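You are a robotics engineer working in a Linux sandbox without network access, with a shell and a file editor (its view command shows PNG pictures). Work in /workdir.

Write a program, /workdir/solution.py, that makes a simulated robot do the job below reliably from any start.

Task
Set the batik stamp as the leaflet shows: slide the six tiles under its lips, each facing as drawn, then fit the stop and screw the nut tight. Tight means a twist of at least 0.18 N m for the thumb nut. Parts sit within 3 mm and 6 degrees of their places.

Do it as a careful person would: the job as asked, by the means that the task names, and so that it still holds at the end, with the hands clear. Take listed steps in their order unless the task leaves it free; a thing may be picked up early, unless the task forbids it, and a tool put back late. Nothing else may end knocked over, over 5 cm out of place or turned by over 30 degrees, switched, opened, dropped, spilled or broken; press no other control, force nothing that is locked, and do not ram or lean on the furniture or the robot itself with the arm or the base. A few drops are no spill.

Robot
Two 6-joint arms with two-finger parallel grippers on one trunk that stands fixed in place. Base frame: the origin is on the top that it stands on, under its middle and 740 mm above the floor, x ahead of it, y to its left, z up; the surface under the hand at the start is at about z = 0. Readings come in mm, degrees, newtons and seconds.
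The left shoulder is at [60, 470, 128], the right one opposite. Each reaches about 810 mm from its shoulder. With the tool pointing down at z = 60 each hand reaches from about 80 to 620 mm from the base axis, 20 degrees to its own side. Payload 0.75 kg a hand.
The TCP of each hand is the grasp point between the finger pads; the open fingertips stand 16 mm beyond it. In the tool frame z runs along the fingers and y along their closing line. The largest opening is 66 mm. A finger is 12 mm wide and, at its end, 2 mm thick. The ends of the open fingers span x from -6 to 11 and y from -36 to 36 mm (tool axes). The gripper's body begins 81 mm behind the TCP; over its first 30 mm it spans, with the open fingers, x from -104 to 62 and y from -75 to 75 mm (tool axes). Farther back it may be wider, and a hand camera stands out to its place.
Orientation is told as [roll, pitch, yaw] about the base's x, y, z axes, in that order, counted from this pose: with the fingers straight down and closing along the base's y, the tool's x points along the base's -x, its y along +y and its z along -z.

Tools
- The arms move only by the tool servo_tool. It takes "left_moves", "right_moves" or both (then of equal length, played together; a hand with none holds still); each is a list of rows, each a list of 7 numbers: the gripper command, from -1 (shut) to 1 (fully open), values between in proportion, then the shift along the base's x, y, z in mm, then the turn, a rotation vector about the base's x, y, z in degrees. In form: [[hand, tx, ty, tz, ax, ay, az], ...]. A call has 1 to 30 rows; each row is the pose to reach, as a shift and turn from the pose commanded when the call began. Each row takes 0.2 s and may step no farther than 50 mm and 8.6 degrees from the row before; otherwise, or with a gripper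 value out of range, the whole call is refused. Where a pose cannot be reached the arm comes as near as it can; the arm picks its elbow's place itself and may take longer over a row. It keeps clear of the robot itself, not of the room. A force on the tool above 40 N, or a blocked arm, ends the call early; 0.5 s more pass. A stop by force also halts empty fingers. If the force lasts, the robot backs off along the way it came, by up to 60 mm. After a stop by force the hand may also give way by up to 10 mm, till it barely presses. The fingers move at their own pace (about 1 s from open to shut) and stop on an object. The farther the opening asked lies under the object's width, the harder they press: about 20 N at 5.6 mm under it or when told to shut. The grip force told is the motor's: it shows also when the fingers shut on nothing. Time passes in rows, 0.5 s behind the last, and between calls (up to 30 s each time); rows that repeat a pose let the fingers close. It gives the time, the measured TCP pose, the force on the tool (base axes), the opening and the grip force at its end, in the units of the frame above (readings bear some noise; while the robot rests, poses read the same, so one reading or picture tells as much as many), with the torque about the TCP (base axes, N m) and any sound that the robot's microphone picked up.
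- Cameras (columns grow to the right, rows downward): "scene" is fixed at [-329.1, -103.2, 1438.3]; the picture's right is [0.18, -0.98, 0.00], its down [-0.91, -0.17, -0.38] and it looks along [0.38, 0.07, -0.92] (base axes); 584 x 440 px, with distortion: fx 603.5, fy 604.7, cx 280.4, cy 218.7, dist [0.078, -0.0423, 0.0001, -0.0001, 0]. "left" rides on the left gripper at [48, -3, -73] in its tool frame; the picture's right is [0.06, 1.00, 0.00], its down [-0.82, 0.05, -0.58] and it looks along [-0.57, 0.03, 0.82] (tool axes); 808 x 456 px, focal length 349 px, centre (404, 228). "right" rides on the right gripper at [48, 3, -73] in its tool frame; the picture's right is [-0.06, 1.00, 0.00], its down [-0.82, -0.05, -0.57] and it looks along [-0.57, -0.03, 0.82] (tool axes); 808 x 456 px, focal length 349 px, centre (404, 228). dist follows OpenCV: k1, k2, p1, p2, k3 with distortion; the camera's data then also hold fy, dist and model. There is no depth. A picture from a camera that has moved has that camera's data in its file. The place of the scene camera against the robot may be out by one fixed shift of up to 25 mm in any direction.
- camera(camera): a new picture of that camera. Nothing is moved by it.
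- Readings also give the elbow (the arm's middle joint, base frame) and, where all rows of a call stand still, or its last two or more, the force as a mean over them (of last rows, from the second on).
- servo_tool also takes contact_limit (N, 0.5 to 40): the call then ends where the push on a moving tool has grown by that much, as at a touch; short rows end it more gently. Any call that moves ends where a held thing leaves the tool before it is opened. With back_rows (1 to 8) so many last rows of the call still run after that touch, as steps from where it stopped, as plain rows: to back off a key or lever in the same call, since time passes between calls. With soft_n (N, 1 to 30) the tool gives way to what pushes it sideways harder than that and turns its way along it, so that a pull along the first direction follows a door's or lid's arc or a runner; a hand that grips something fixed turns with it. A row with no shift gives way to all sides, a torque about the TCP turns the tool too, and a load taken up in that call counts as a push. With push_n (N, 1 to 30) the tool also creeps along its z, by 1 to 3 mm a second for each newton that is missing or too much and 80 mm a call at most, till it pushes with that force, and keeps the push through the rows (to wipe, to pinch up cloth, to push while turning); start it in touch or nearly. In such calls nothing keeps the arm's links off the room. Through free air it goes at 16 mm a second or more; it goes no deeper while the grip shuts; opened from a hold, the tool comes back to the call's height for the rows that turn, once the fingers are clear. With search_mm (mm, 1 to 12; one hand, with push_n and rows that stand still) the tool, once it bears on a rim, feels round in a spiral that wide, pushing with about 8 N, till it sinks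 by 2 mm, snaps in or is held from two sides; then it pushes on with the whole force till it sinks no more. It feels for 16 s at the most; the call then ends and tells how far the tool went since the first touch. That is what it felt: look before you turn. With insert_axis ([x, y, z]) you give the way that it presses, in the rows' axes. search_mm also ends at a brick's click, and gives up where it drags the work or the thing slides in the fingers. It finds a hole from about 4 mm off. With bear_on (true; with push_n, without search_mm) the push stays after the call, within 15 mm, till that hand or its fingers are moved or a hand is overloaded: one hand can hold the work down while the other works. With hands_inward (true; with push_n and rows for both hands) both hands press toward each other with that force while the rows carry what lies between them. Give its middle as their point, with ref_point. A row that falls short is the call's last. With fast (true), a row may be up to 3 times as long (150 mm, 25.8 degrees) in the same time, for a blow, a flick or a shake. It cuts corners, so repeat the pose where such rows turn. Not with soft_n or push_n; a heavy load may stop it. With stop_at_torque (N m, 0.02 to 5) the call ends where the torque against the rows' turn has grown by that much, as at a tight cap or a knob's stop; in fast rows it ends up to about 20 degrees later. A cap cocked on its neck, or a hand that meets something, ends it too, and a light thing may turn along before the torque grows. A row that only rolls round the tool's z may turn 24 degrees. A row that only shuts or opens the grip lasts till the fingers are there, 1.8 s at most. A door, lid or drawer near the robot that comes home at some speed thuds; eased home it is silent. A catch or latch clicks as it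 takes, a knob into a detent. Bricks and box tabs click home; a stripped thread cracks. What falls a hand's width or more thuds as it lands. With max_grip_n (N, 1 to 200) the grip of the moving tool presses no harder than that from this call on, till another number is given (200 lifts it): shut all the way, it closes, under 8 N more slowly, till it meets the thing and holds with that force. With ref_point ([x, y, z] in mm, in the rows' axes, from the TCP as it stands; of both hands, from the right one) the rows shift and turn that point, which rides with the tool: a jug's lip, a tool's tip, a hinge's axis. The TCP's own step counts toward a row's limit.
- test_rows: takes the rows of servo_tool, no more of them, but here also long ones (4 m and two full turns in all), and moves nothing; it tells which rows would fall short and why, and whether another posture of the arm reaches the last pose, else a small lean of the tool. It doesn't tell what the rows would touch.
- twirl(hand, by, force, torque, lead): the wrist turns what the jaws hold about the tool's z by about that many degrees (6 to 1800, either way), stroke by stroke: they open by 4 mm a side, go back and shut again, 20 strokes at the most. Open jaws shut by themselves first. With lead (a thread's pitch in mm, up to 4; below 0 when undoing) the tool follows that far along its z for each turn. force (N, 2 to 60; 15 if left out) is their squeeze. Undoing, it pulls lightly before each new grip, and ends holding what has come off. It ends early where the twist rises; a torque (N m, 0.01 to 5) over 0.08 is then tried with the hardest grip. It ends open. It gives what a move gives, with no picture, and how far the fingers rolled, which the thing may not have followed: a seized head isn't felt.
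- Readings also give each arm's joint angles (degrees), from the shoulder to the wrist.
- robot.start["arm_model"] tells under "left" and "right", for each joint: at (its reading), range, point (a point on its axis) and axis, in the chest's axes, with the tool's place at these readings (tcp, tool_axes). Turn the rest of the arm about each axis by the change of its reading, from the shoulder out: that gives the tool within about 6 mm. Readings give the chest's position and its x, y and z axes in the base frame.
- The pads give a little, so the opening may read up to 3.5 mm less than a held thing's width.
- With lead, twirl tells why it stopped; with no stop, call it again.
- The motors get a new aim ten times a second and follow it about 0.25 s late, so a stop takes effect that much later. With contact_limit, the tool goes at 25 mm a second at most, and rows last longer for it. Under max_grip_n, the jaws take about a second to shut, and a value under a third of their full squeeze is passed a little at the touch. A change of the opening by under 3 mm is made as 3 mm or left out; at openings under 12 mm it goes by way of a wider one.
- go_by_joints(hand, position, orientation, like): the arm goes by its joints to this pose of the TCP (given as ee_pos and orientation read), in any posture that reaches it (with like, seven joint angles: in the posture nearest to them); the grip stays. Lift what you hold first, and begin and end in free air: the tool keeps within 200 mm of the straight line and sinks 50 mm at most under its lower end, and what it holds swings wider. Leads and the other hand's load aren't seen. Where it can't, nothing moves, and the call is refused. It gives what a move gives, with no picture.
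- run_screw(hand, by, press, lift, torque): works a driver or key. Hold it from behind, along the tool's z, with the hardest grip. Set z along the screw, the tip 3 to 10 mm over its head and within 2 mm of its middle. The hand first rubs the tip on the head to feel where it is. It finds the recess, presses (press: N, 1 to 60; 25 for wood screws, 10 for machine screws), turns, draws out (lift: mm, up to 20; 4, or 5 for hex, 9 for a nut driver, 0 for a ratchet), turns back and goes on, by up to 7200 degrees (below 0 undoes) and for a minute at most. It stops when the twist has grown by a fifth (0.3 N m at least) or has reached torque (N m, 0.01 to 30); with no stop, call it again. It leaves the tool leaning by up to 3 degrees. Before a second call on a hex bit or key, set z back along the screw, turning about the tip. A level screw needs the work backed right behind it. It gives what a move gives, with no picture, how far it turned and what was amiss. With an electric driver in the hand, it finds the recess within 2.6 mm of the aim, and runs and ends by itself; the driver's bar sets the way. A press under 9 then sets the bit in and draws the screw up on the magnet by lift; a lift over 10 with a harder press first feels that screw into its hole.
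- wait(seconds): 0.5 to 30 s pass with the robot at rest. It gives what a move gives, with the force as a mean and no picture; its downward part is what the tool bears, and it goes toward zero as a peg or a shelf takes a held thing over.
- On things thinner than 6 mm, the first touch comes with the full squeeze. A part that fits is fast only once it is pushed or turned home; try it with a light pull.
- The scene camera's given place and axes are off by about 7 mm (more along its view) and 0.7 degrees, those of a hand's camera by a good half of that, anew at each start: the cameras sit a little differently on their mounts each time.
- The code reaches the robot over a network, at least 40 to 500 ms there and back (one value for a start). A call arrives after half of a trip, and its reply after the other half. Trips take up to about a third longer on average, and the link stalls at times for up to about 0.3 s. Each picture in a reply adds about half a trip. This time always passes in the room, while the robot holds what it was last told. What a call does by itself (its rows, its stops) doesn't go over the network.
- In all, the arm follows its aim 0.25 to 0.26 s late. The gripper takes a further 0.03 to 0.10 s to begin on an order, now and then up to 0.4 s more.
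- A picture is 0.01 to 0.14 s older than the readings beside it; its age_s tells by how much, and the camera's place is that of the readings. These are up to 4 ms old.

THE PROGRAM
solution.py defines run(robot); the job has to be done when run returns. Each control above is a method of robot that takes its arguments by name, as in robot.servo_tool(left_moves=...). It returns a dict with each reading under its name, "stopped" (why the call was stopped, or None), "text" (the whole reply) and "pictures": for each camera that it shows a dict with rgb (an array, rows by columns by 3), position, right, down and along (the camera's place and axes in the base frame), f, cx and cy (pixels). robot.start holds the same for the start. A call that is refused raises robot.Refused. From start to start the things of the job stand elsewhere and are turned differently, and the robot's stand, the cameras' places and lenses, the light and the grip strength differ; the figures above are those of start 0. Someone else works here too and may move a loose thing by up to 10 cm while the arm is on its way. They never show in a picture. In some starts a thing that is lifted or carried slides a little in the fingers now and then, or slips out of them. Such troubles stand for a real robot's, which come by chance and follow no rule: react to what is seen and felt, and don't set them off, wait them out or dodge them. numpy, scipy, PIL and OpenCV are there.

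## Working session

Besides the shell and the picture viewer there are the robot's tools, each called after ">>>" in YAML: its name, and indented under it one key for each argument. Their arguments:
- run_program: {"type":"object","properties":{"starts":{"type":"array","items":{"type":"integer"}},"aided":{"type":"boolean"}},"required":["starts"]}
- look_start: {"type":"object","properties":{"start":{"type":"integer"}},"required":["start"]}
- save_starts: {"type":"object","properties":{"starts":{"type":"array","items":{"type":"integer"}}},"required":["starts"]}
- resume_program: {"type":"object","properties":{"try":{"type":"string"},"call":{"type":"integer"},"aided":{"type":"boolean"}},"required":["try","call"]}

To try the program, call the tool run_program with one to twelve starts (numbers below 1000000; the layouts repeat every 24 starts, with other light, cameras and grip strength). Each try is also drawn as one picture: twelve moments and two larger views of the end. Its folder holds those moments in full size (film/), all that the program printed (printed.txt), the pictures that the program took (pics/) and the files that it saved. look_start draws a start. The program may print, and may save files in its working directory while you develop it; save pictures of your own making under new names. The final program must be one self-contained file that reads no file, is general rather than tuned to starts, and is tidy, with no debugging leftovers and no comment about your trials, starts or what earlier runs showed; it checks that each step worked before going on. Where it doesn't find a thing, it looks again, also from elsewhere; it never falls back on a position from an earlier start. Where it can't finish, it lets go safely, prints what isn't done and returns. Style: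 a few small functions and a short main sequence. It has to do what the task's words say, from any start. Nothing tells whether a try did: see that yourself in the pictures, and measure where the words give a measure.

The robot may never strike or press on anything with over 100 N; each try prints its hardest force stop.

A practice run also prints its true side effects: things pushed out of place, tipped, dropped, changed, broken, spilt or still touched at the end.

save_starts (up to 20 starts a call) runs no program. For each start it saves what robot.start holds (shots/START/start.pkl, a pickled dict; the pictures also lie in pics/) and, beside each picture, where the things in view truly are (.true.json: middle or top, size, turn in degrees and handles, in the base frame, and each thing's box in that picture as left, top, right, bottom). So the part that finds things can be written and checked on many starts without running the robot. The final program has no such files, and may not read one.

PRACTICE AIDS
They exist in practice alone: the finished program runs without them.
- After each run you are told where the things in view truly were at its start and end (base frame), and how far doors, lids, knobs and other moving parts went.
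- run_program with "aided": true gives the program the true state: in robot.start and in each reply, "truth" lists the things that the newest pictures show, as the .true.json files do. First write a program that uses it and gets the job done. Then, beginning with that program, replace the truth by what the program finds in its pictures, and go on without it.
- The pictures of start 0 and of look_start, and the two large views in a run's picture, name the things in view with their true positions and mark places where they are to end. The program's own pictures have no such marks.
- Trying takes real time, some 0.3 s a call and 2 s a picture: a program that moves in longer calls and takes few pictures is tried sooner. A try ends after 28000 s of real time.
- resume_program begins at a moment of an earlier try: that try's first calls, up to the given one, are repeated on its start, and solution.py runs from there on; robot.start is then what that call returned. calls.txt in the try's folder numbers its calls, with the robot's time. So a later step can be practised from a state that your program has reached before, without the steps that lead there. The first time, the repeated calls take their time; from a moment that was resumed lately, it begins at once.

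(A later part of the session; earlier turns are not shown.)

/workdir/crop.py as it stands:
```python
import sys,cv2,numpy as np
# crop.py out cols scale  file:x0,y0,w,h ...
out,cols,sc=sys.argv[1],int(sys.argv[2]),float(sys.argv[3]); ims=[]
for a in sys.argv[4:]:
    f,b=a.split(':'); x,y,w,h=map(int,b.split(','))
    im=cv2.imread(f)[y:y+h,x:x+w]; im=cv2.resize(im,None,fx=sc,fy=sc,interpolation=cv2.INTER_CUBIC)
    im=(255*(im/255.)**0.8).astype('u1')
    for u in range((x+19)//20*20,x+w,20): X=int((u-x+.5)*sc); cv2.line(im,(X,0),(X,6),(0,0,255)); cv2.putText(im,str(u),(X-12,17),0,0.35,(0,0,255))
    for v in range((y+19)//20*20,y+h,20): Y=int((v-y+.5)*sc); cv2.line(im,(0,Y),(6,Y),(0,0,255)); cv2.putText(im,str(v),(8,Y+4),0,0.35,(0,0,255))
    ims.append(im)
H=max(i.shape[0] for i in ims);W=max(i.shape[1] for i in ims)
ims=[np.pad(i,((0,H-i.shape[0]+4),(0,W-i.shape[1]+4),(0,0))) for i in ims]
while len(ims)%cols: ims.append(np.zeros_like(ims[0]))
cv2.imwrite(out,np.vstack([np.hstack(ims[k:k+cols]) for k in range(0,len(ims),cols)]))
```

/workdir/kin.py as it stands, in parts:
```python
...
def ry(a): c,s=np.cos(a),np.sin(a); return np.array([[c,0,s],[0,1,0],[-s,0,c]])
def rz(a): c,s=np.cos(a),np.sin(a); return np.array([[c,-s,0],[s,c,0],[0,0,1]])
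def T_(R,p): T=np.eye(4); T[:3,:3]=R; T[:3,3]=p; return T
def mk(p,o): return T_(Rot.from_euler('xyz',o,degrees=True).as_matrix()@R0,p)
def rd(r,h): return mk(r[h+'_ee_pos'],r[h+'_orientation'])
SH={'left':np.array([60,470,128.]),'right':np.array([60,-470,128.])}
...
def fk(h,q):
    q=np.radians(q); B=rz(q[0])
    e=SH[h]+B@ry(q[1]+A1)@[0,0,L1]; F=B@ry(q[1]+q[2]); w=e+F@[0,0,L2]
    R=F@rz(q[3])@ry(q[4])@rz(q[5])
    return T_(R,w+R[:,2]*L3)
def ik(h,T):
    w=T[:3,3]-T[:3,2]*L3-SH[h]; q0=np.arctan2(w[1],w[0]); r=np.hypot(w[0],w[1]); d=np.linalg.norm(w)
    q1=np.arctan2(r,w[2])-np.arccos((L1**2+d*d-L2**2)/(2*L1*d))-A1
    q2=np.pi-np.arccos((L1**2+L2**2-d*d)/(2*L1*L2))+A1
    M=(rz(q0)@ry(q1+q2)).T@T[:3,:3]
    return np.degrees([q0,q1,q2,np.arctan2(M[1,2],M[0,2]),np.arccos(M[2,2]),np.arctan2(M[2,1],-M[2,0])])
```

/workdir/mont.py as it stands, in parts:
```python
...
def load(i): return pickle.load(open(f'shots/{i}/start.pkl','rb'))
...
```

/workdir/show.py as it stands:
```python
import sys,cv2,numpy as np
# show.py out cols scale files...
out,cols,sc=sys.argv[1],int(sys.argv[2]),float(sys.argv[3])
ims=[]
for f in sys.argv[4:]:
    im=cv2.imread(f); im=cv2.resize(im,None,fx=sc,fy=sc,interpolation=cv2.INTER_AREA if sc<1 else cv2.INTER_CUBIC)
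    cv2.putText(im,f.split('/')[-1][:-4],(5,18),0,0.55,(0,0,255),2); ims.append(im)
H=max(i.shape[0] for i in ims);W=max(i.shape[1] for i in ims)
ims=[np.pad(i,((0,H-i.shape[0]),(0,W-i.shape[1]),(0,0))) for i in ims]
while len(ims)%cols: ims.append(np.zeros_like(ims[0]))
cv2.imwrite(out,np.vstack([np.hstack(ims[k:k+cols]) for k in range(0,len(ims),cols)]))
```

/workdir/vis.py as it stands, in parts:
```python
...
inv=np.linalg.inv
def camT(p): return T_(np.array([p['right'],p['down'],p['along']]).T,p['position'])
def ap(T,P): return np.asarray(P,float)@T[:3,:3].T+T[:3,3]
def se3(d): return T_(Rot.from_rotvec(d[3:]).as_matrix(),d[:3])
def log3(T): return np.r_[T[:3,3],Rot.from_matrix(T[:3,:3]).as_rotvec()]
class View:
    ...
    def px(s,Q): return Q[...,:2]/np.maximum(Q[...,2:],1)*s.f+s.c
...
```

```bash
cd /workdir; sed -i 's/^G0=.*/G0=np.array([71,73.2,75,25.85,21,15.3,16.5,64.1,60.1,-117,125.])/' vis.py; python3 t1.py >/dev/null; cat > t3.py <<'E'
from t1 import *
F=pickle.load(open('fits.pkl','rb'))
class V: f=349.4; c=np.array([403.5,227.5]); px=View.px
v=V()
def grav(q):
    q=np.radians(q); a=np.sin(q[1]+A1); b=np.sin(q[1]+q[2]); R=ry(q[1]+q[2])@rz(q[3])@ry(q[4]); c=R[0,2]
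    return np.array([0,a*.55+b*.35+c*.1,b*.78+c*.22,0,c,0])
for st in (3,27):
  L=[F[st][i] for i in list(range(0,45))]
  for mode in (0,1):
    def model(x,f):
        q=ik('right',f['T']); dq=x[:6]+mode*grav(q)*[0,x[12],x[13],0,x[14],0]
        return inv(fk('right',q+dq)@se3(np.r_[x[6:9],np.radians(x[9:12])])@inv(f['T'])@f['C'])@S
    def res(x):
        o=[((f['m']-v.px(ap(model(x,f),P[f['ok']])))*f['n']).sum(1)[::3]*(.3 if f['tag'][0]=='j' else 1) for f in L]
        return np.concatenate(o+[x/[2,2,2,2,2,3,5,5,5,.4,.4,.4,2,2,2]*3])
    r=least_squares(res,np.zeros(15),loss='soft_l1'); print(st,r.x,np.median(abs(r.fun)))
  for i,f in enumerate(L):
    # residual at the point (83,0,70)
    M=model(r.x,f); d=ap(inv(M)@f['M'],[83,0,70])-[83,0,70]
    if st==3 or i>31: print(i,f['tag'],d,np.degrees(log3(inv(M)@f['M'])[3:]),ik('right',f['cmd'])-ik('right',f['T']) if i<37 else '')
E
time python3 t3.py
```

```text
377
3 [-0.43 -0.13  0.14  0.56  0.89 -3.26  9.06 -4.01 -1.70  0.31 -0.29 -0.02  0.00  0.00  0.00] 0.09859211117630792
3 [-0.43 -0.12  0.27  0.56  0.89 -3.26  9.06 -4.01 -1.69  0.31 -0.29 -0.02 -0.02 -0.18  0.03] 0.09877558312810968
0 a [ 1.61 -0.04  2.61] [-0.08 -0.47  0.03] [-0.18  0.55 -1.60 -0.21  0.51 -0.58]
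1 a [ 0.27  0.04  0.77] [ 0.10 -0.08  0.00] [ 0.16  0.96 -2.45 -0.18  0.75  0.17]
2 j0 [ 0.02 -0.08  0.70] [-0.34 -0.09  0.07] [ 0.13  0.36 -1.63 -0.22  0.72  0.15]
3 j0 [ 0.08  0.06  0.69] [ 0.18 -0.12 -0.01] [ 0.08  0.03 -1.25 -0.23  0.77  0.20]
4 j0 [ 0.04  0.07  0.08] [ 0.26 -0.01 -0.01] [-0.10 -0.01 -1.12 -0.22  0.58  0.11]
5 j0 [ 0.16 -0.00  0.54] [ 0.26 -0.10 -0.02] [ 0.23 -0.07 -0.68 -0.17  0.52  0.04]
6 j0 [-0.15 -0.01  0.59] [-0.51 -0.09  0.08] [ 0.21 -0.15 -0.67 -0.15  0.49  0.02]
7 j1 [ 0.09 -0.12  0.59] [ 0.37 -0.11  0.01] [ 0.19  0.47 -1.02 -0.20  0.69  0.20]
8 j1 [ 0.09  0.06  0.52] [ 0.27 -0.09 -0.01] [ 0.12 -1.44 -0.90 -0.11  0.50  0.12]
9 j1 [ 0.12  0.02  0.84] [-0.22 -0.15 -0.01] [ 0.11 -1.24 -0.84 -0.08  0.57  0.02]
10 j1 [ 0.36  0.02  0.49] [ 0.18 -0.12 -0.03] [ 0.05  0.20 -1.01 -0.15  0.48 -0.14]
11 j1 [ 0.05 -0.10  0.35] [ 0.05 -0.15 -0.01] [ 0.09  0.19 -0.81 -0.25  0.36 -0.10]
12 j2 [ 0.24 -0.10  0.50] [ 0.35 -0.13  0.00] [ 0.09 -1.36 -0.21 -0.21  0.40 -0.11]
13 j2 [ 0.11  0.02  0.48] [ 0.19 -0.04 -0.02] [ 0.08 -1.21 -1.30 -0.18  0.46 -0.11]
14 j2 [ 0.25  0.16  0.72] [ 0.18 -0.12 -0.01] [ 0.07 -1.09 -1.24 -0.13  0.51 -0.12]
15 j2 [ 0.10 -0.07  0.62] [-0.05 -0.11 -0.02] [ 0.04 -0.99 -0.47 -0.07  0.64  0.15]
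16 j2 [ 0.13 -0.05  0.43] [-0.11 -0.14  0.01] [ 0.01 -0.90 -0.23 -0.06  0.39  0.11]
17 j3 [ 0.07 -0.02  0.38] [ 0.47 -0.10  0.03] [ 0.07 -0.94 -1.03  0.01  0.37  0.18]
18 j3 [ 0.00 -0.01  0.57] [ 0.15 -0.10 -0.00] [ 0.05 -0.86 -0.94 -0.49  0.41  0.08]
19 j3 [-0.17  0.33  0.42] [-0.10 -0.01 -0.05] [ 0.05 -0.80 -0.80 -0.35  0.31  0.08]
20 j3 [ 0.11  0.08  0.41] [-0.06 -0.06 -0.01] [ 0.05 -0.75 -0.78  0.27  0.46  0.03]
21 j3 [-0.15 -0.10  0.55] [ 0.15 -0.07  0.02] [ 0.04 -0.71 -0.80  0.11  0.55  0.05]
22 j4 [ 0.08 -0.00  0.55] [ 0.16 -0.12  0.01] [ 0.06 -0.68 -0.74 -0.23  0.84  0.15]
23 j4 [ 0.04  0.11  0.51] [ 0.29 -0.11 -0.00] [ 0.06 -0.58 -0.79 -0.19  0.02  0.17]
24 j4 [ 0.34  0.00  0.62] [ 0.37 -0.12 -0.03] [ 0.06 -0.54 -0.75 -0.19  0.08  0.07]
25 j4 [-0.01 -0.04  0.59] [ 0.42 -0.14 -0.01] [ 0.05 -0.57 -0.78 -0.27  1.10  0.08]
26 j4 [ 0.12  0.26  0.64] [ 0.17 -0.10  0.01] [ 0.05 -0.48 -0.92 -0.18  1.13  0.04]
27 j5 [ 0.16 -0.16  0.55] [ 0.43 -0.15  0.01] [ 0.04 -0.56 -0.79 -0.11  0.43  0.35]
28 j5 [ 0.10  0.07  0.65] [ 0.33 -0.13 -0.02] [ 0.05 -0.46 -0.90 -0.08  0.53 -0.35]
29 j5 [-0.02  0.23  0.47] [ 0.17 -0.04 -0.03] [ 0.04 -0.47 -0.80 -0.21  0.40  0.16]
30 j5 [-0.01  0.19  0.65] [ 0.24 -0.13 -0.01] [ 0.06 -0.45 -0.78 -0.07  0.40 -0.04]
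31 j5 [ 0.07  0.02  0.48] [ 0.37 -0.15  0.01] [ 0.05 -0.37 -0.90 -0.23  0.54  0.27]
32 v [ 0.06 -0.11 -0.08] [-0.39 -0.01  0.07] [ 0.05 -0.06 -0.32  0.15  0.22  0.44]
33 v [-0.18  0.17  0.04] [ 0.33 -0.08  0.05] [ 0.06 -0.09 -0.71 -0.25  0.47  0.09]
34 v [-0.04  0.23  0.10] [ 0.11 -0.11  0.09] [ 0.08 -1.74  0.31 -0.35 -0.15 -0.08]
35 v [ 0.23  0.18  0.50] [ 0.11 -0.15  0.08] [ 0.18 -1.21 -0.11 -0.72 -0.67  0.17]
36 v [ 0.04  0.09 -0.00] [ 0.03 -0.20  0.09] [ 0.23 -1.24  0.76 -0.39 -1.48 -0.23]
37 v [-0.14 -0.13  0.21] [-0.10 -0.34  0.05] 
38 v [-0.22  0.11  0.51] [ 0.00 -0.17 -0.07] 
39 v [-0.29 -0.01  0.31] [-0.21 -0.18  0.04] 
40 v [-0.32 -0.01  0.15] [-0.01 -0.10  0.01] 
41 v [-0.19 -0.11  0.25] [ 0.03 -0.13 -0.11] 
42 v [-0.27 -0.11  0.29] [ 0.01 -0.14 -0.12] 
43 v [-1.18  0.43 -0.85] [ 0.74 -0.25  0.00] 
44 v [ 1.61  0.10  0.98] [ 0.98 -0.06 -0.01] 
27 [-0.46 -0.14  0.17  0.65  0.91 -3.06 -2.63  1.19 -0.31 -0.09 -0.34 -0.02  0.00  0.00  0.00] 0.09105511919850547
27 [-0.46 -0.15 -0.37  0.65  0.91 -3.07 -2.62  1.20 -0.34 -0.08 -0.34 -0.02  0.02  0.70  0.04] 0.09084554834232686
32 v [-0.30 -0.01 -0.42] [ 0.32  0.03  0.02] [ 0.03 -0.08 -0.53 -0.14  0.24  0.15]
33 v [ 0.02 -0.23  0.08] [ 0.06  0.04  0.01] [ 0.12 -0.14 -0.78 -0.47  0.54  0.07]
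34 v [ 0.14  0.23  0.08] [ 0.16 -0.06  0.14] [ 0.03 -1.78  0.05 -0.54 -0.09  0.09]
35 v [-0.04  0.13  0.37] [ 0.02  0.01 -0.01] [ 0.17 -1.15 -0.37 -0.63 -0.44 -0.05]
36 v [ 0.11  0.17 -0.05] [ 0.07 -0.31  0.06] [ 0.17 -1.15  0.22 -0.47 -0.98  0.02]
37 v [-0.14 -0.19 -0.16] [ 0.01 -0.35  0.04] 
38 v [-0.31 -0.00  0.97] [ 0.16 -0.53 -0.04] 
39 v [-0.54  0.24  0.60] [ 0.65  0.05 -0.05] 
40 v [-0.42  0.19  0.01] [ 0.22 -0.06  0.00] 
41 v [-0.49 -0.13  0.34] [ 0.18 -0.20 -0.07] 
42 v [-0.47 -0.13  0.38] [ 0.19 -0.22 -0.09] 
43 v [-0.84  0.27 -0.64] [ 0.53 -0.06  0.03] 
44 v [ 1.07  0.03  0.88] [ 0.05 -0.15  0.04] 
real	0m7.020s
user	0m12.712s
sys	0m0.089s
```

```bash
cd /workdir
python3 crop.py v/a.png 3 3.2 v/p1.png:220,160,160,140 v/p1.png:480,160,160,140 v/p49.png:340,160,160,140  start0/pics/000_left.png:210,120,160,140 start0/pics/000_left.png:480,120,160,140 v/p50.png:340,160,160,140
cat kin.py - > solution.py <<'E'
import pickle
def run(robot):
    log=[]; S={h:rd(robot.start,h) for h in SH}
    def go(h,T,g=1,hold=0):
        C=S[h]; d=T[:3,3]-C[:3,3]; w=Rot.from_matrix(T[:3,:3]@C[:3,:3].T).as_rotvec(degrees=True)
        n=int(max(np.linalg.norm(d)/40,np.linalg.norm(w)/8))+1
        rows=[[g,*map(float,d*min(i+1,n)/n),*map(float,w*min(i+1,n)/n)] for i in range(n+hold)]
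        r=robot.servo_tool(**{h+'_moves':rows}); S[h]=T
        print(h,T[:3,3],r[h+'_ee_pos'],r[h+'_orientation'],r['stopped'], r['text'][:200] if r['stopped'] else ''); return r
    def pic(h,r): log.append(dict(h=h,r=r,pic=robot.camera(camera=h)['pictures'][h]))
    go('right',mk([200,-250,330],[0,0,45])); go('right',mk([180,-120,200],[0,0,90]))
    go('left',mk([180,300,330],[0,0,-90])); r=go('left',mk([180,170,300],[0,0,-90])@T_(ry(np.radians(-35)),[0,0,0])); pic('left',r)
    for y in (45,0,-45,-90):
        r=go('right',mk([180,-120,200],[0,0,y])); pic('left',r)
    r=go('right',mk([180,-120,200],[0,0,0]),g=-1,hold=6); pic('left',r)
    go('left',mk([180,300,330],[0,0,-90]))
    for p,o in [([190,-98,120],[0,0,90]),([190,-98,60],[0,0,90]),([190,-98,45],[0,0,40]),([190,-98,120],[0,0,40]),([104,-122,100],[0,0,90]),([104,-122,70],[0,0,120]),([104,-122,100],[0,0,90]),([279,-211,100],[0,0,60]),([279,-211,60],[0,0,90]),([279,-211,60],[0,0,10]),([279,-211,150],[0,0,90]),([250,30,150],[0,0,90]),([250,39,70],[0,0,90]),([250,39,170],[0,0,90]),([140,0,150],[0,0,90]),([140,30,130],[0,0,130]),([140,30,130],[0,0,50])]:
        r=go('right',mk(p,o)); pic('right',r)
    go('right',mk([200,-250,330],[0,0,45]))
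    for p,o in [([140,100,200],[0,0,-90]),([140,60,130],[0,0,-90]),([140,60,130],[0,0,-140]),([140,160,130],[0,0,-40]),([225,209,140],[0,0,-90]),([225,215,70],[0,0,-90]),([225,336,100],[0,0,-90]),([225,336,60],[0,0,-60]),([225,336,60],[0,0,10]),([225,336,160],[0,0,-60]),([60,180,160],[0,0,-90]),([60,175,110],[0,0,-90])]:
        r=go('left',mk(p,o)); pic('left',r)
    pickle.dump(log,open('log.pkl','wb'))
E
```

```text
(no output)
```

View /workdir/v/a.png

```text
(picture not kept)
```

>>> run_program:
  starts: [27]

```text
start 27: the program ran to its end; ended at 88 s after 75 calls; force stops 0; side effects: none; picture: runs/005_start27/film.png
truly, at the start (base frame, mm): shoot tile middle [225.0, 336.0, 15.0], turned 15.0 degrees; flower tile middle [279.0, -211.0, 15.0], turned 9.0 degrees; fish tile middle [53.0, 162.0, 15.0], turned 156.0 degrees; fish tile middle [104.0, -112.0, 15.0], turned 42.0 degrees; flower tile middle [98.0, 270.0, 15.0], turned 20.0 degrees; shoot tile middle [221.0, 209.0, 15.0], turned 169.0 degrees; end stop middle [257.0, 39.0, 5.0], turned -62.0 degrees; thumb nut middle [188.0, -98.0, 7.0], turned -30.0 degrees; leaflet middle [421.0, 112.0, 133.0], turned -94.0 degrees; stamp back middle [140.0, 100.0, 49.0], turned -90.0 degrees
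truly, at the end (base frame, mm): shoot tile middle [225.0, 336.0, 15.0], turned 15.0 degrees; flower tile middle [279.0, -211.0, 15.0], turned 9.0 degrees; fish tile middle [53.0, 162.0, 15.0], turned 156.0 degrees; fish tile middle [104.0, -112.0, 15.0], turned 42.0 degrees; shoot tile middle [221.0, 209.0, 15.0], turned 169.0 degrees; end stop middle [257.0, 39.0, 5.0], turned -62.0 degrees; thumb nut middle [188.0, -98.0, 7.0], turned -30.0 degrees; stamp back middle [140.0, 100.0, 49.0], turned -90.0 degrees; leaflet middle [421.0, 112.0, 133.0], turned -94.0 degrees
  200.] [179.3, -122.0, 197.9] [-0.2, 0.2, 45.1] None 
right [ 180. -120.  200.] [178.9, -122.4, 197.5] [-0.9, -0.3, 0.1] None 
right [ 180. -120.  200.] [178.8, -122.4, 197.9] [-1.0, -1.1, -44.5] None 
right [ 180. -120.  200.] [178.8, -121.6, 197.2] [-0.2, -1.7, -89.8] None 
right [ 180. -120.  200.] [180.3, -119.9, 197.1] [-1.2, -0.4, -0.2] None 
left [180. 300. 330.] [179.2, 299.5, 328.6] [-0.6, -0.3, -90.1] None 
right [190. -98. 120.] [189.3, -98.9, 120.9] [0.1, -0.1, 89.8] None 
right [190. -98.  60.] [188.6, -100.1, 61.9] [0.2, -0.2, 90.1] None 
right [190. -98.  45.] [189.3, -99.1, 46.9] [-0.1, -0.4, 40.1] None 
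right [190. -98. 120.] [188.2, -100.5, 108.7] [-1.0, 0.9, 40.1] None 
right [ 104. -122.  100.] [103.8, -122.9, 95.5] [0.3, 1.0, 89.6] None 
right [ 104. -122.   70.] [103.6, -121.8, 73.0] [0.2, -0.4, 120.2] None 
right [ 104. -122.  100.] [103.5, -127.2, 91.5] [0.3, 1.2, 90.4] None 
right [ 279. -211.  100.] [275.1, -216.2, 99.7] [0.2, 0.0, 60.1] None 
right [ 279. -211.   60.] [277.6, -211.2, 62.5] [0.3, -0.5, 89.9] None 
right [ 279. -211.   60.] [277.7, -211.9, 60.6] [-0.2, -0.4, 10.2] None 
right [ 279. -211.  150.] [276.7, -213.4, 141.4] [1.4, 0.7, 90.0] None 
right [250.  30. 150.] [248.8, 27.8, 144.4] [0.5, 0.4, 90.2] None 
right [250.  39.  70.] [248.6, 38.4, 69.7] [0.3, 0.0, 90.0] None 
right [250.  39. 170.] [247.6, 37.6, 164.8] [0.4, 0.3, 90.1] None 
right [140.   0. 150.] [138.9, 0.2, 137.7] [0.5, 1.4, 90.3] None 
right [140.  30. 130.] [139.9, 26.6, 126.1] [0.9, 0.2, 129.6] None 
right [140.  30. 130.] [139.4, 27.6, 126.1] [-0.4, 0.5, 50.4] None 
right [ 200. -250.  330.] [200.3, -248.8, 324.6] [-0.4, 0.7, 45.1] None 
left [140. 100. 200.] [138.8, 105.4, 198.2] [-0.6, 0.7, -90.2] None 
left [140.  60. 130.] [141.0, 62.2, 129.9] [-0.4, 0.0, -90.1] None 
left [140.  60. 130.] [138.7, 62.4, 127.6] [-0.9, -0.4, -139.8] None 
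left [140. 160. 130.] [139.1, 160.1, 126.6] [0.6, 0.2, -40.3] None 
left [225. 209. 140.] [222.4, 210.3, 135.3] [-0.9, 0.3, -89.6] None 
left [225. 215.  70.] [222.4, 215.2, 73.6] [-0.3, -0.3, -89.8] None 
left [225. 336. 100.] [224.2, 334.8, 100.9] [-0.4, -0.3, -89.8] None 
left [225. 336.  60.] [223.9, 335.7, 64.4] [-0.4, -0.6, -60.5] None 
left [225. 336.  60.] [224.0, 336.7, 61.6] [0.0, -0.4, 9.8] None 
left [225. 336. 160.] [221.9, 337.9, 155.6] [-0.7, 0.9, -59.8] None 
left [ 60. 180. 160.] [60.9, 184.4, 156.1] [-0.1, 0.5, -90.1] None 
left [ 60. 175. 110.] [61.3, 173.9, 111.9] [0.0, -0.4, -90.1] None
```

```bash
cd /workdir; python3 -c "
import pickle,cv2
A=pickle.load(open('runs/005_start27/log.pkl','rb'))
for i,a in enumerate(A): cv2.imwrite(f'v/q{i}.png',a['pic']['rgb'][...,::-1])
print(len(A))
"; python3 show.py v/a.png 2 1 v/q{0,2,4,5,7,11,14,18}.png
```

```text
35
```

View /workdir/v/a.png

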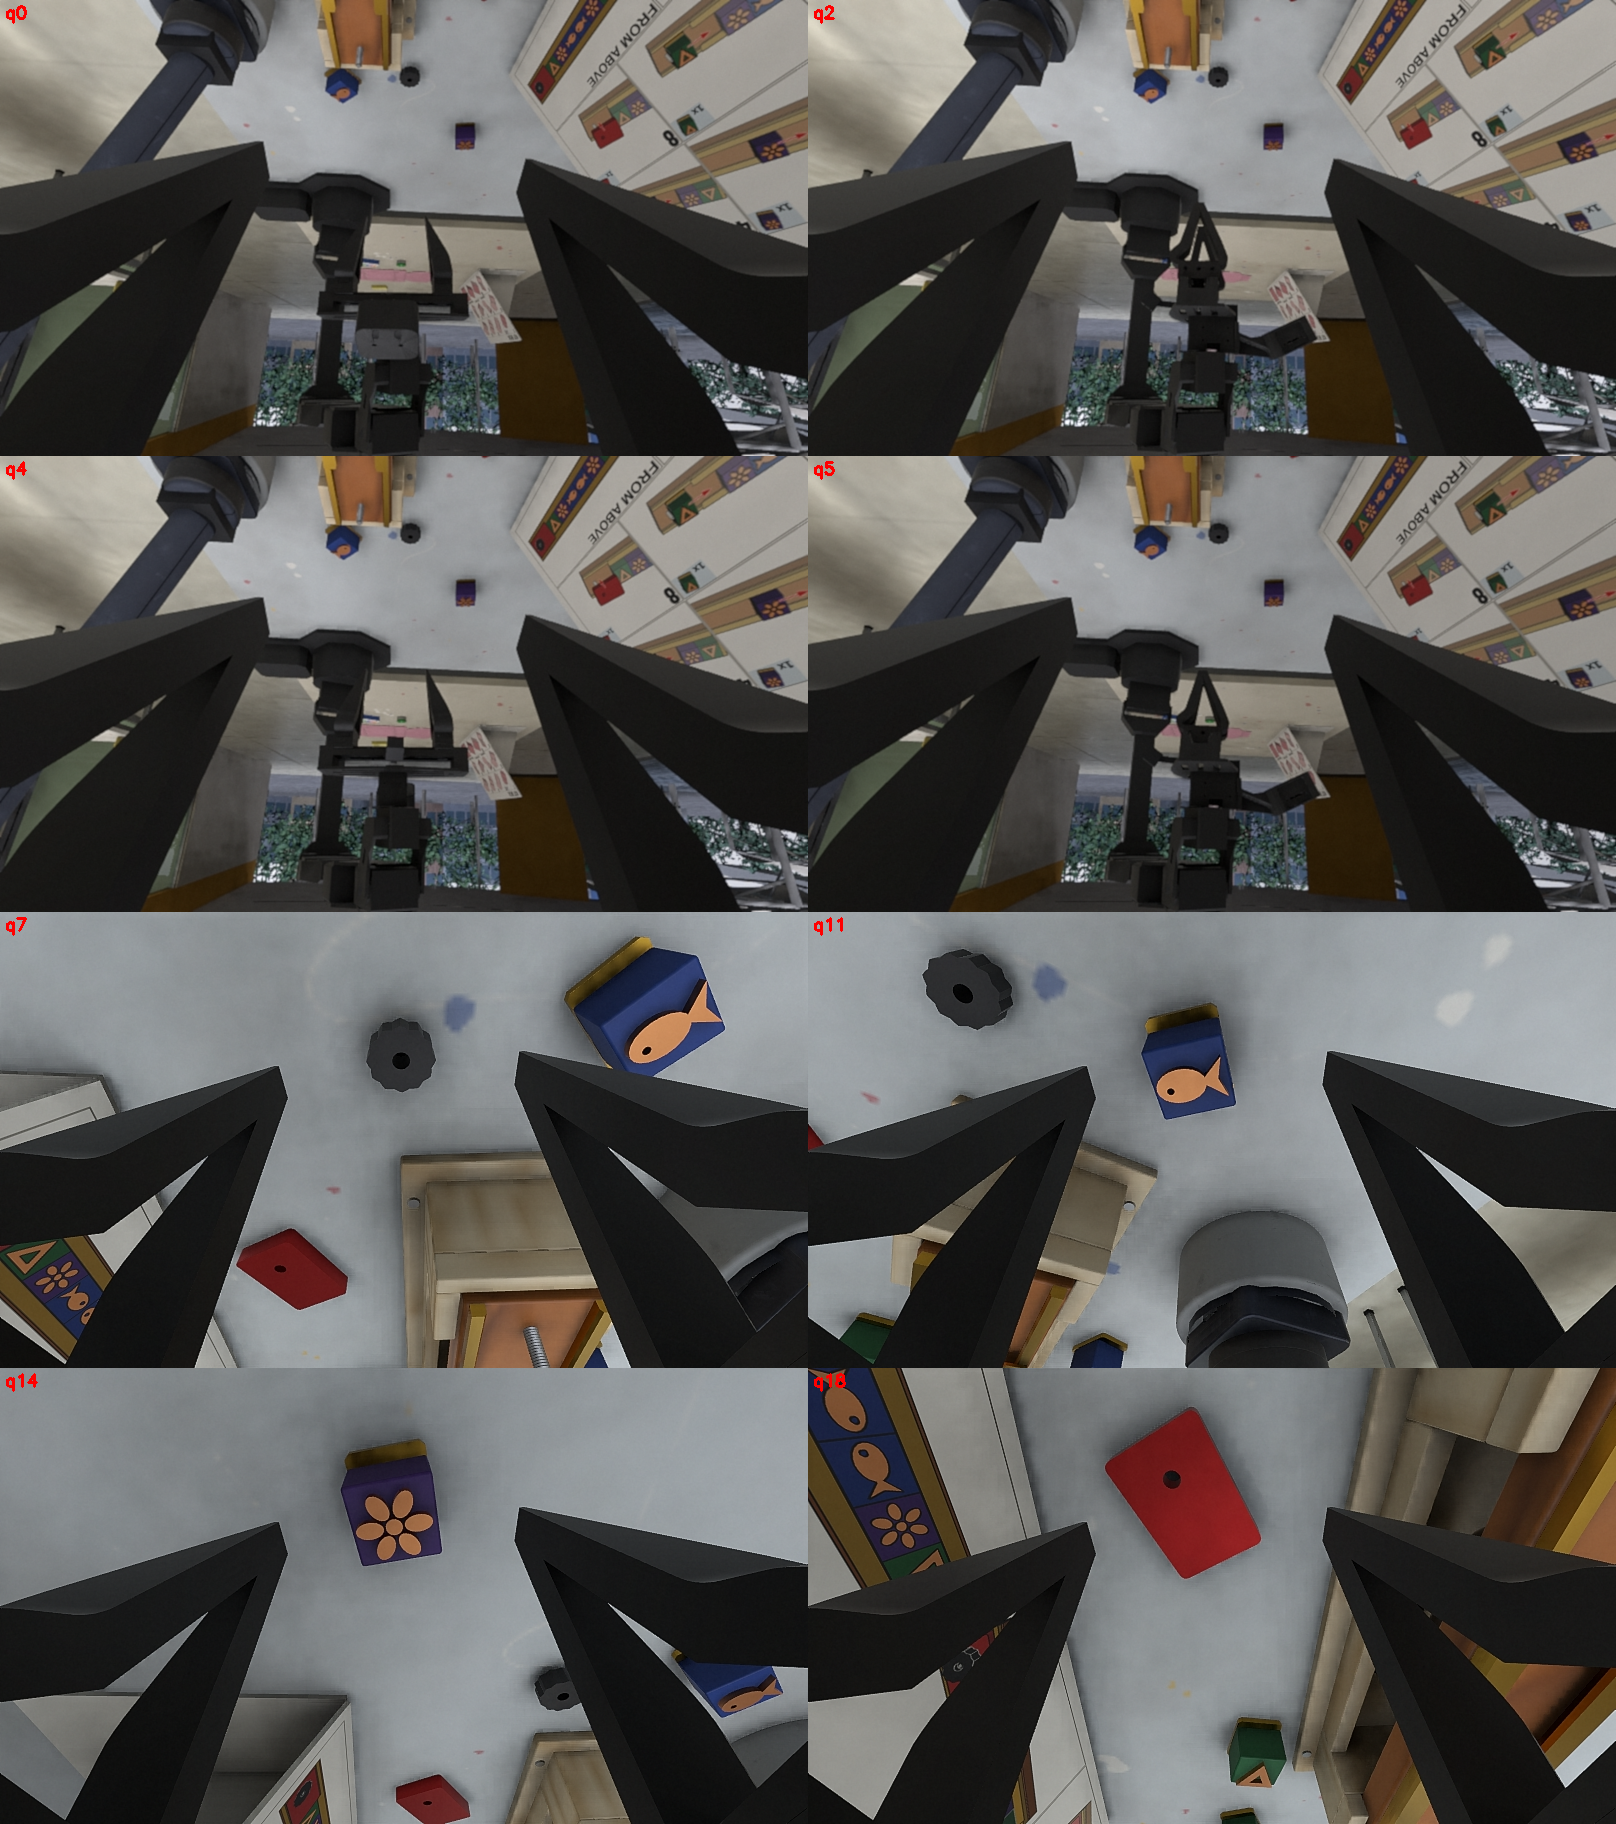

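```bash
cd /workdir; cat > t4.py <<'E'
from vis import *
import pickle
A=pickle.load(open('runs/005_start27/log.pkl','rb'))
# right hand poses as printed
poses={0:([179.3,-121,198],[0,0,90]),2:([178.9,-122.4,197.5],[-.9,-.3,.1]),4:([178.8,-121.6,197.2],[-.2,-1.7,-89.8]),5:([180.3,-119.9,197.1],[-1.2,-.4,-.2])}
out=[]
for i,(p,o) in poses.items():
    a=A[i]; v=View(a['pic']); M=inv(camT(a['pic']))@mk(p,o)
    u,w=np.meshgrid(np.arange(-140,140,.4),np.arange(-200,40,.4))
    P=np.stack([u,0*u,w] if i in(2,5) else [0*u,u,w],-1)
    m=v.px(ap(M,P)).astype('f4'); im=cv2.remap(a['pic']['rgb'][...,::-1].copy(),m[...,0],m[...,1],cv2.INTER_CUBIC)
    im=(255*(im/255.)**.5).astype('u1')
    for x in range(-120,140,20): X=int((x+140)/.4); cv2.line(im,(X,0),(X,600),(0,0,255) if x==0 else (255,200,0)); cv2.putText(im,str(x),(X-10,12),0,.4,(0,0,255))
    for z in range(-180,40,20): Z=int((z+200)/.4); cv2.line(im,(0,Z),(700,Z),(0,0,255) if z==0 else (255,200,0)); cv2.putText(im,str(z),(0,Z),0,.4,(0,0,255))
    out.append(im)
cv2.imwrite('v/a.png',np.hstack([out[1],out[2]]))
E
python3 t4.py
```

```text
(no output)
```

View /workdir/v/a.png

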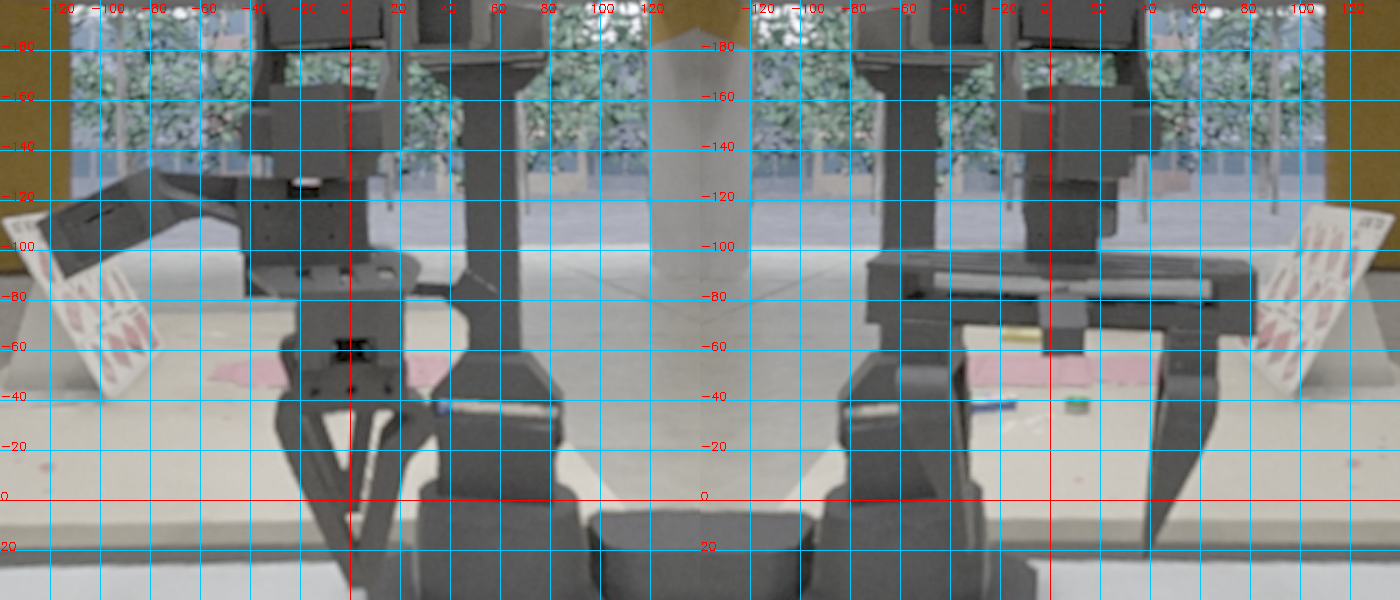

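```bash
cd /workdir; python3 crop.py v/a.png 3 3.2 v/q7.png:565,10,165,160 v/q14.png:310,55,165,160 v/q30.png:340,50,165,160 v/q8.png:330,50,165,160 v/q18.png:290,35,165,180 v/q15.png:330,55,165,160
```

```text
(no output)
```

View /workdir/v/a.png

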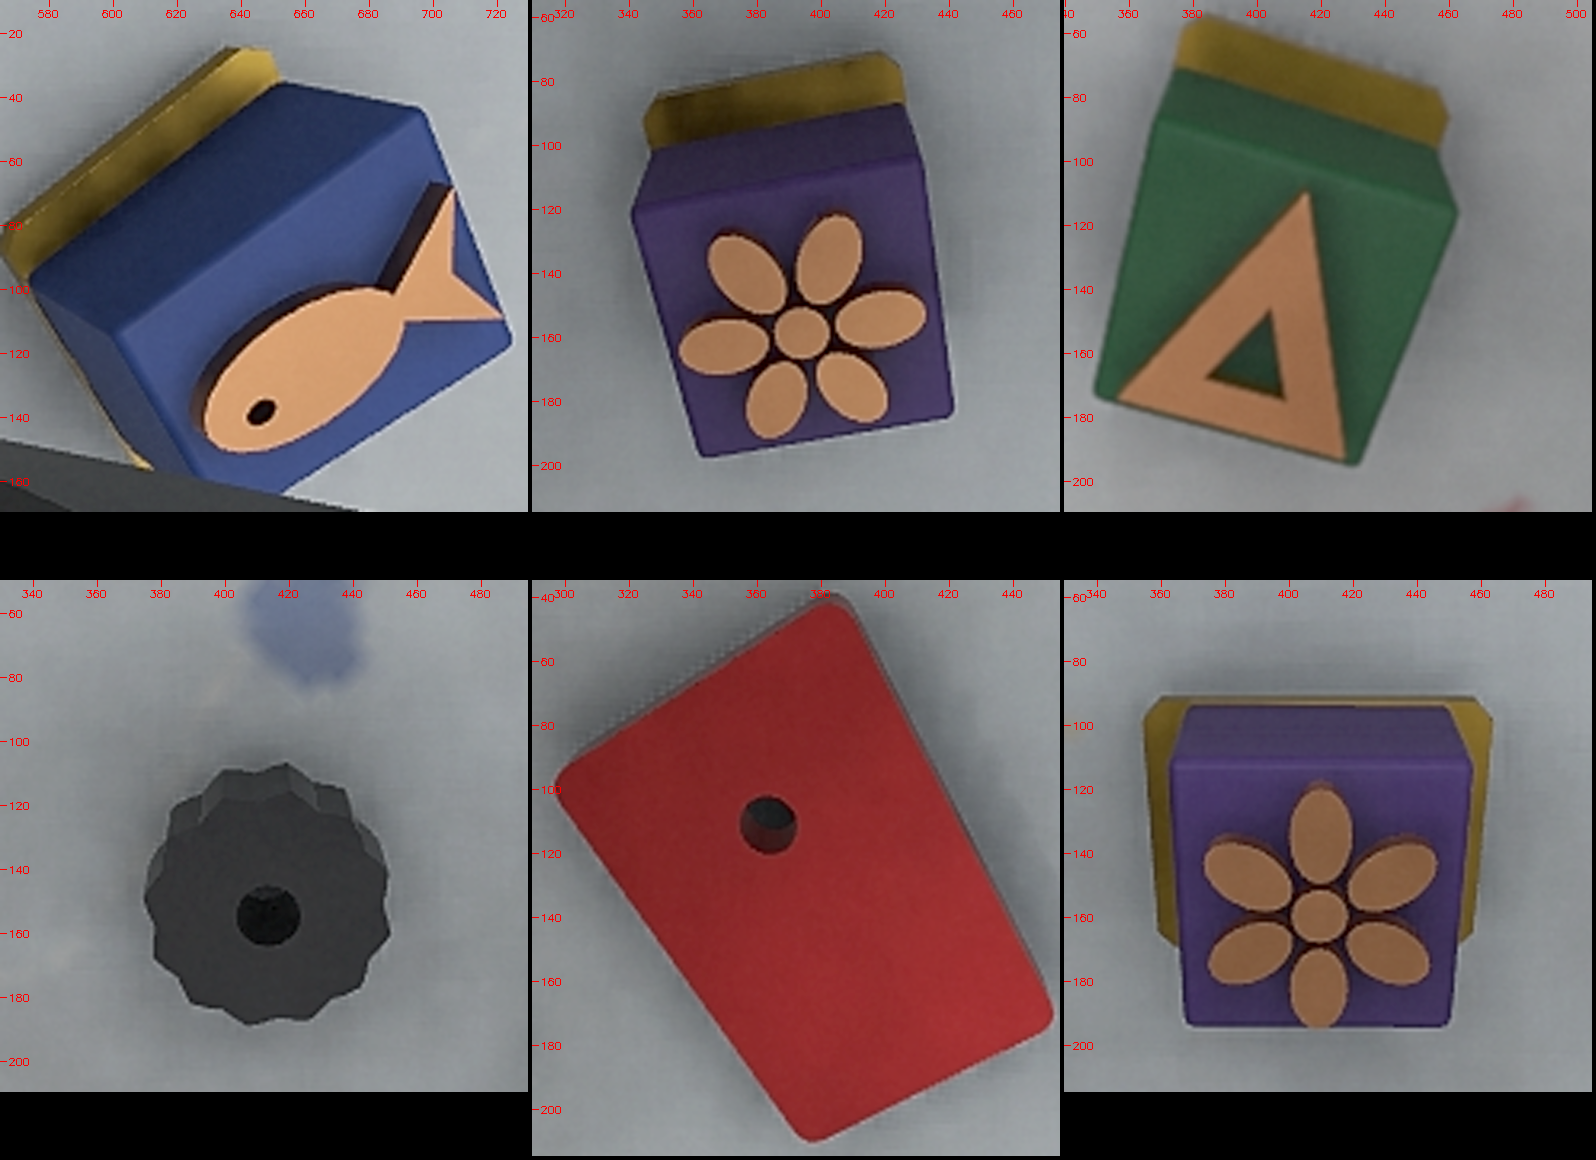

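```bash
cd /workdir
cat kin.py - > solution.py <<'E'
import pickle
def run(robot):
    h='right'; log=[]
    S={'cmd':rd(robot.start,h)}
    def path(Ts,tag):
        C=S['cmd']
        rows=[[1,*map(float,T[:3,3]-C[:3,3]),*map(float,Rot.from_matrix(T[:3,:3]@C[:3,:3].T).as_rotvec(degrees=True))] for T in Ts]
        r=robot.servo_tool(right_moves=rows); S['cmd']=Ts[-1]
        log.append(dict(tag=tag,cmd=Ts[-1],r=r))
    def go(q,n,tag,hold=0):
        q0=ik(h,S['cmd']); path([fk(h,q0+(q-q0)*min(1,(i+1)/n)) for i in range(n+hold)],tag)
    q=ik(h,mk([140,-30,150],[0,0,90])); go(ik(h,mk([200,-250,330],[0,0,45])),14,'a'); go(q,14,'a')
    for j in (0,1,2,4):
        e=np.eye(6)[j]; q=q+e*2; go(q,3,f'pre{j}')
        for k in range(16): q=q+e*.06; go(q,1,f'small{j}')
        q=q-e*3; go(q,3,f'pre{j}')
        for k in range(8): q=q-e*.3; go(q,8,f'slow{j}')
        q=q+e*2.44; go(q,3,f'pre{j}')
    rng=np.random.default_rng(0)
    for k in range(12):
        q1=q+rng.normal(0,1,6); go(q1,2,'rand')
        amp=np.array([.4,1.5,1.2,.6,.8,.6])
        path([fk(h,q1+amp*a) for a in (1,1,-.8,-.8,.6,.6,-.45,-.45,.3,.3,-.15,-.15,0,0)],'dither')
    pickle.dump(log,open('log.pkl','wb'))
E
```

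```text
(no output)
```

>>> run_program:
  starts: [3]

```text
start 3: the program ran to its end; ended at 212 s after 134 calls; force stops 0; side effects: none; picture: runs/006_start3/film.png
truly, at the start (base frame, mm): shoot tile middle [225.0, 336.0, 15.0], turned 15.0 degrees; flower tile middle [279.0, -211.0, 15.0], turned 9.0 degrees; fish tile middle [53.0, 162.0, 15.0], turned 156.0 degrees; fish tile middle [104.0, -112.0, 15.0], turned 42.0 degrees; flower tile middle [98.0, 270.0, 15.0], turned 20.0 degrees; shoot tile middle [221.0, 209.0, 15.0], turned 169.0 degrees; end stop middle [257.0, 39.0, 5.0], turned -62.0 degrees; thumb nut middle [188.0, -98.0, 7.0], turned -30.0 degrees; leaflet middle [421.0, 112.0, 133.0], turned -94.0 degrees; stamp back middle [140.0, 100.0, 49.0], turned -90.0 degrees
truly, at the end (base frame, mm): shoot tile middle [225.0, 336.0, 15.0], turned 15.0 degrees; flower tile middle [279.0, -211.0, 15.0], turned 9.0 degrees; fish tile middle [53.0, 162.0, 15.0], turned 156.0 degrees; fish tile middle [104.0, -112.0, 15.0], turned 42.0 degrees; flower tile middle [98.0, 270.0, 15.0], turned 20.0 degrees; shoot tile middle [221.0, 209.0, 15.0], turned 169.0 degrees; end stop middle [257.0, 39.0, 5.0], turned -62.0 degrees; thumb nut middle [188.0, -98.0, 7.0], turned -30.0 degrees; stamp back middle [140.0, 100.0, 49.0], turned -90.0 degrees; leaflet middle [421.0, 112.0, 133.0], turned -94.0 degrees
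```

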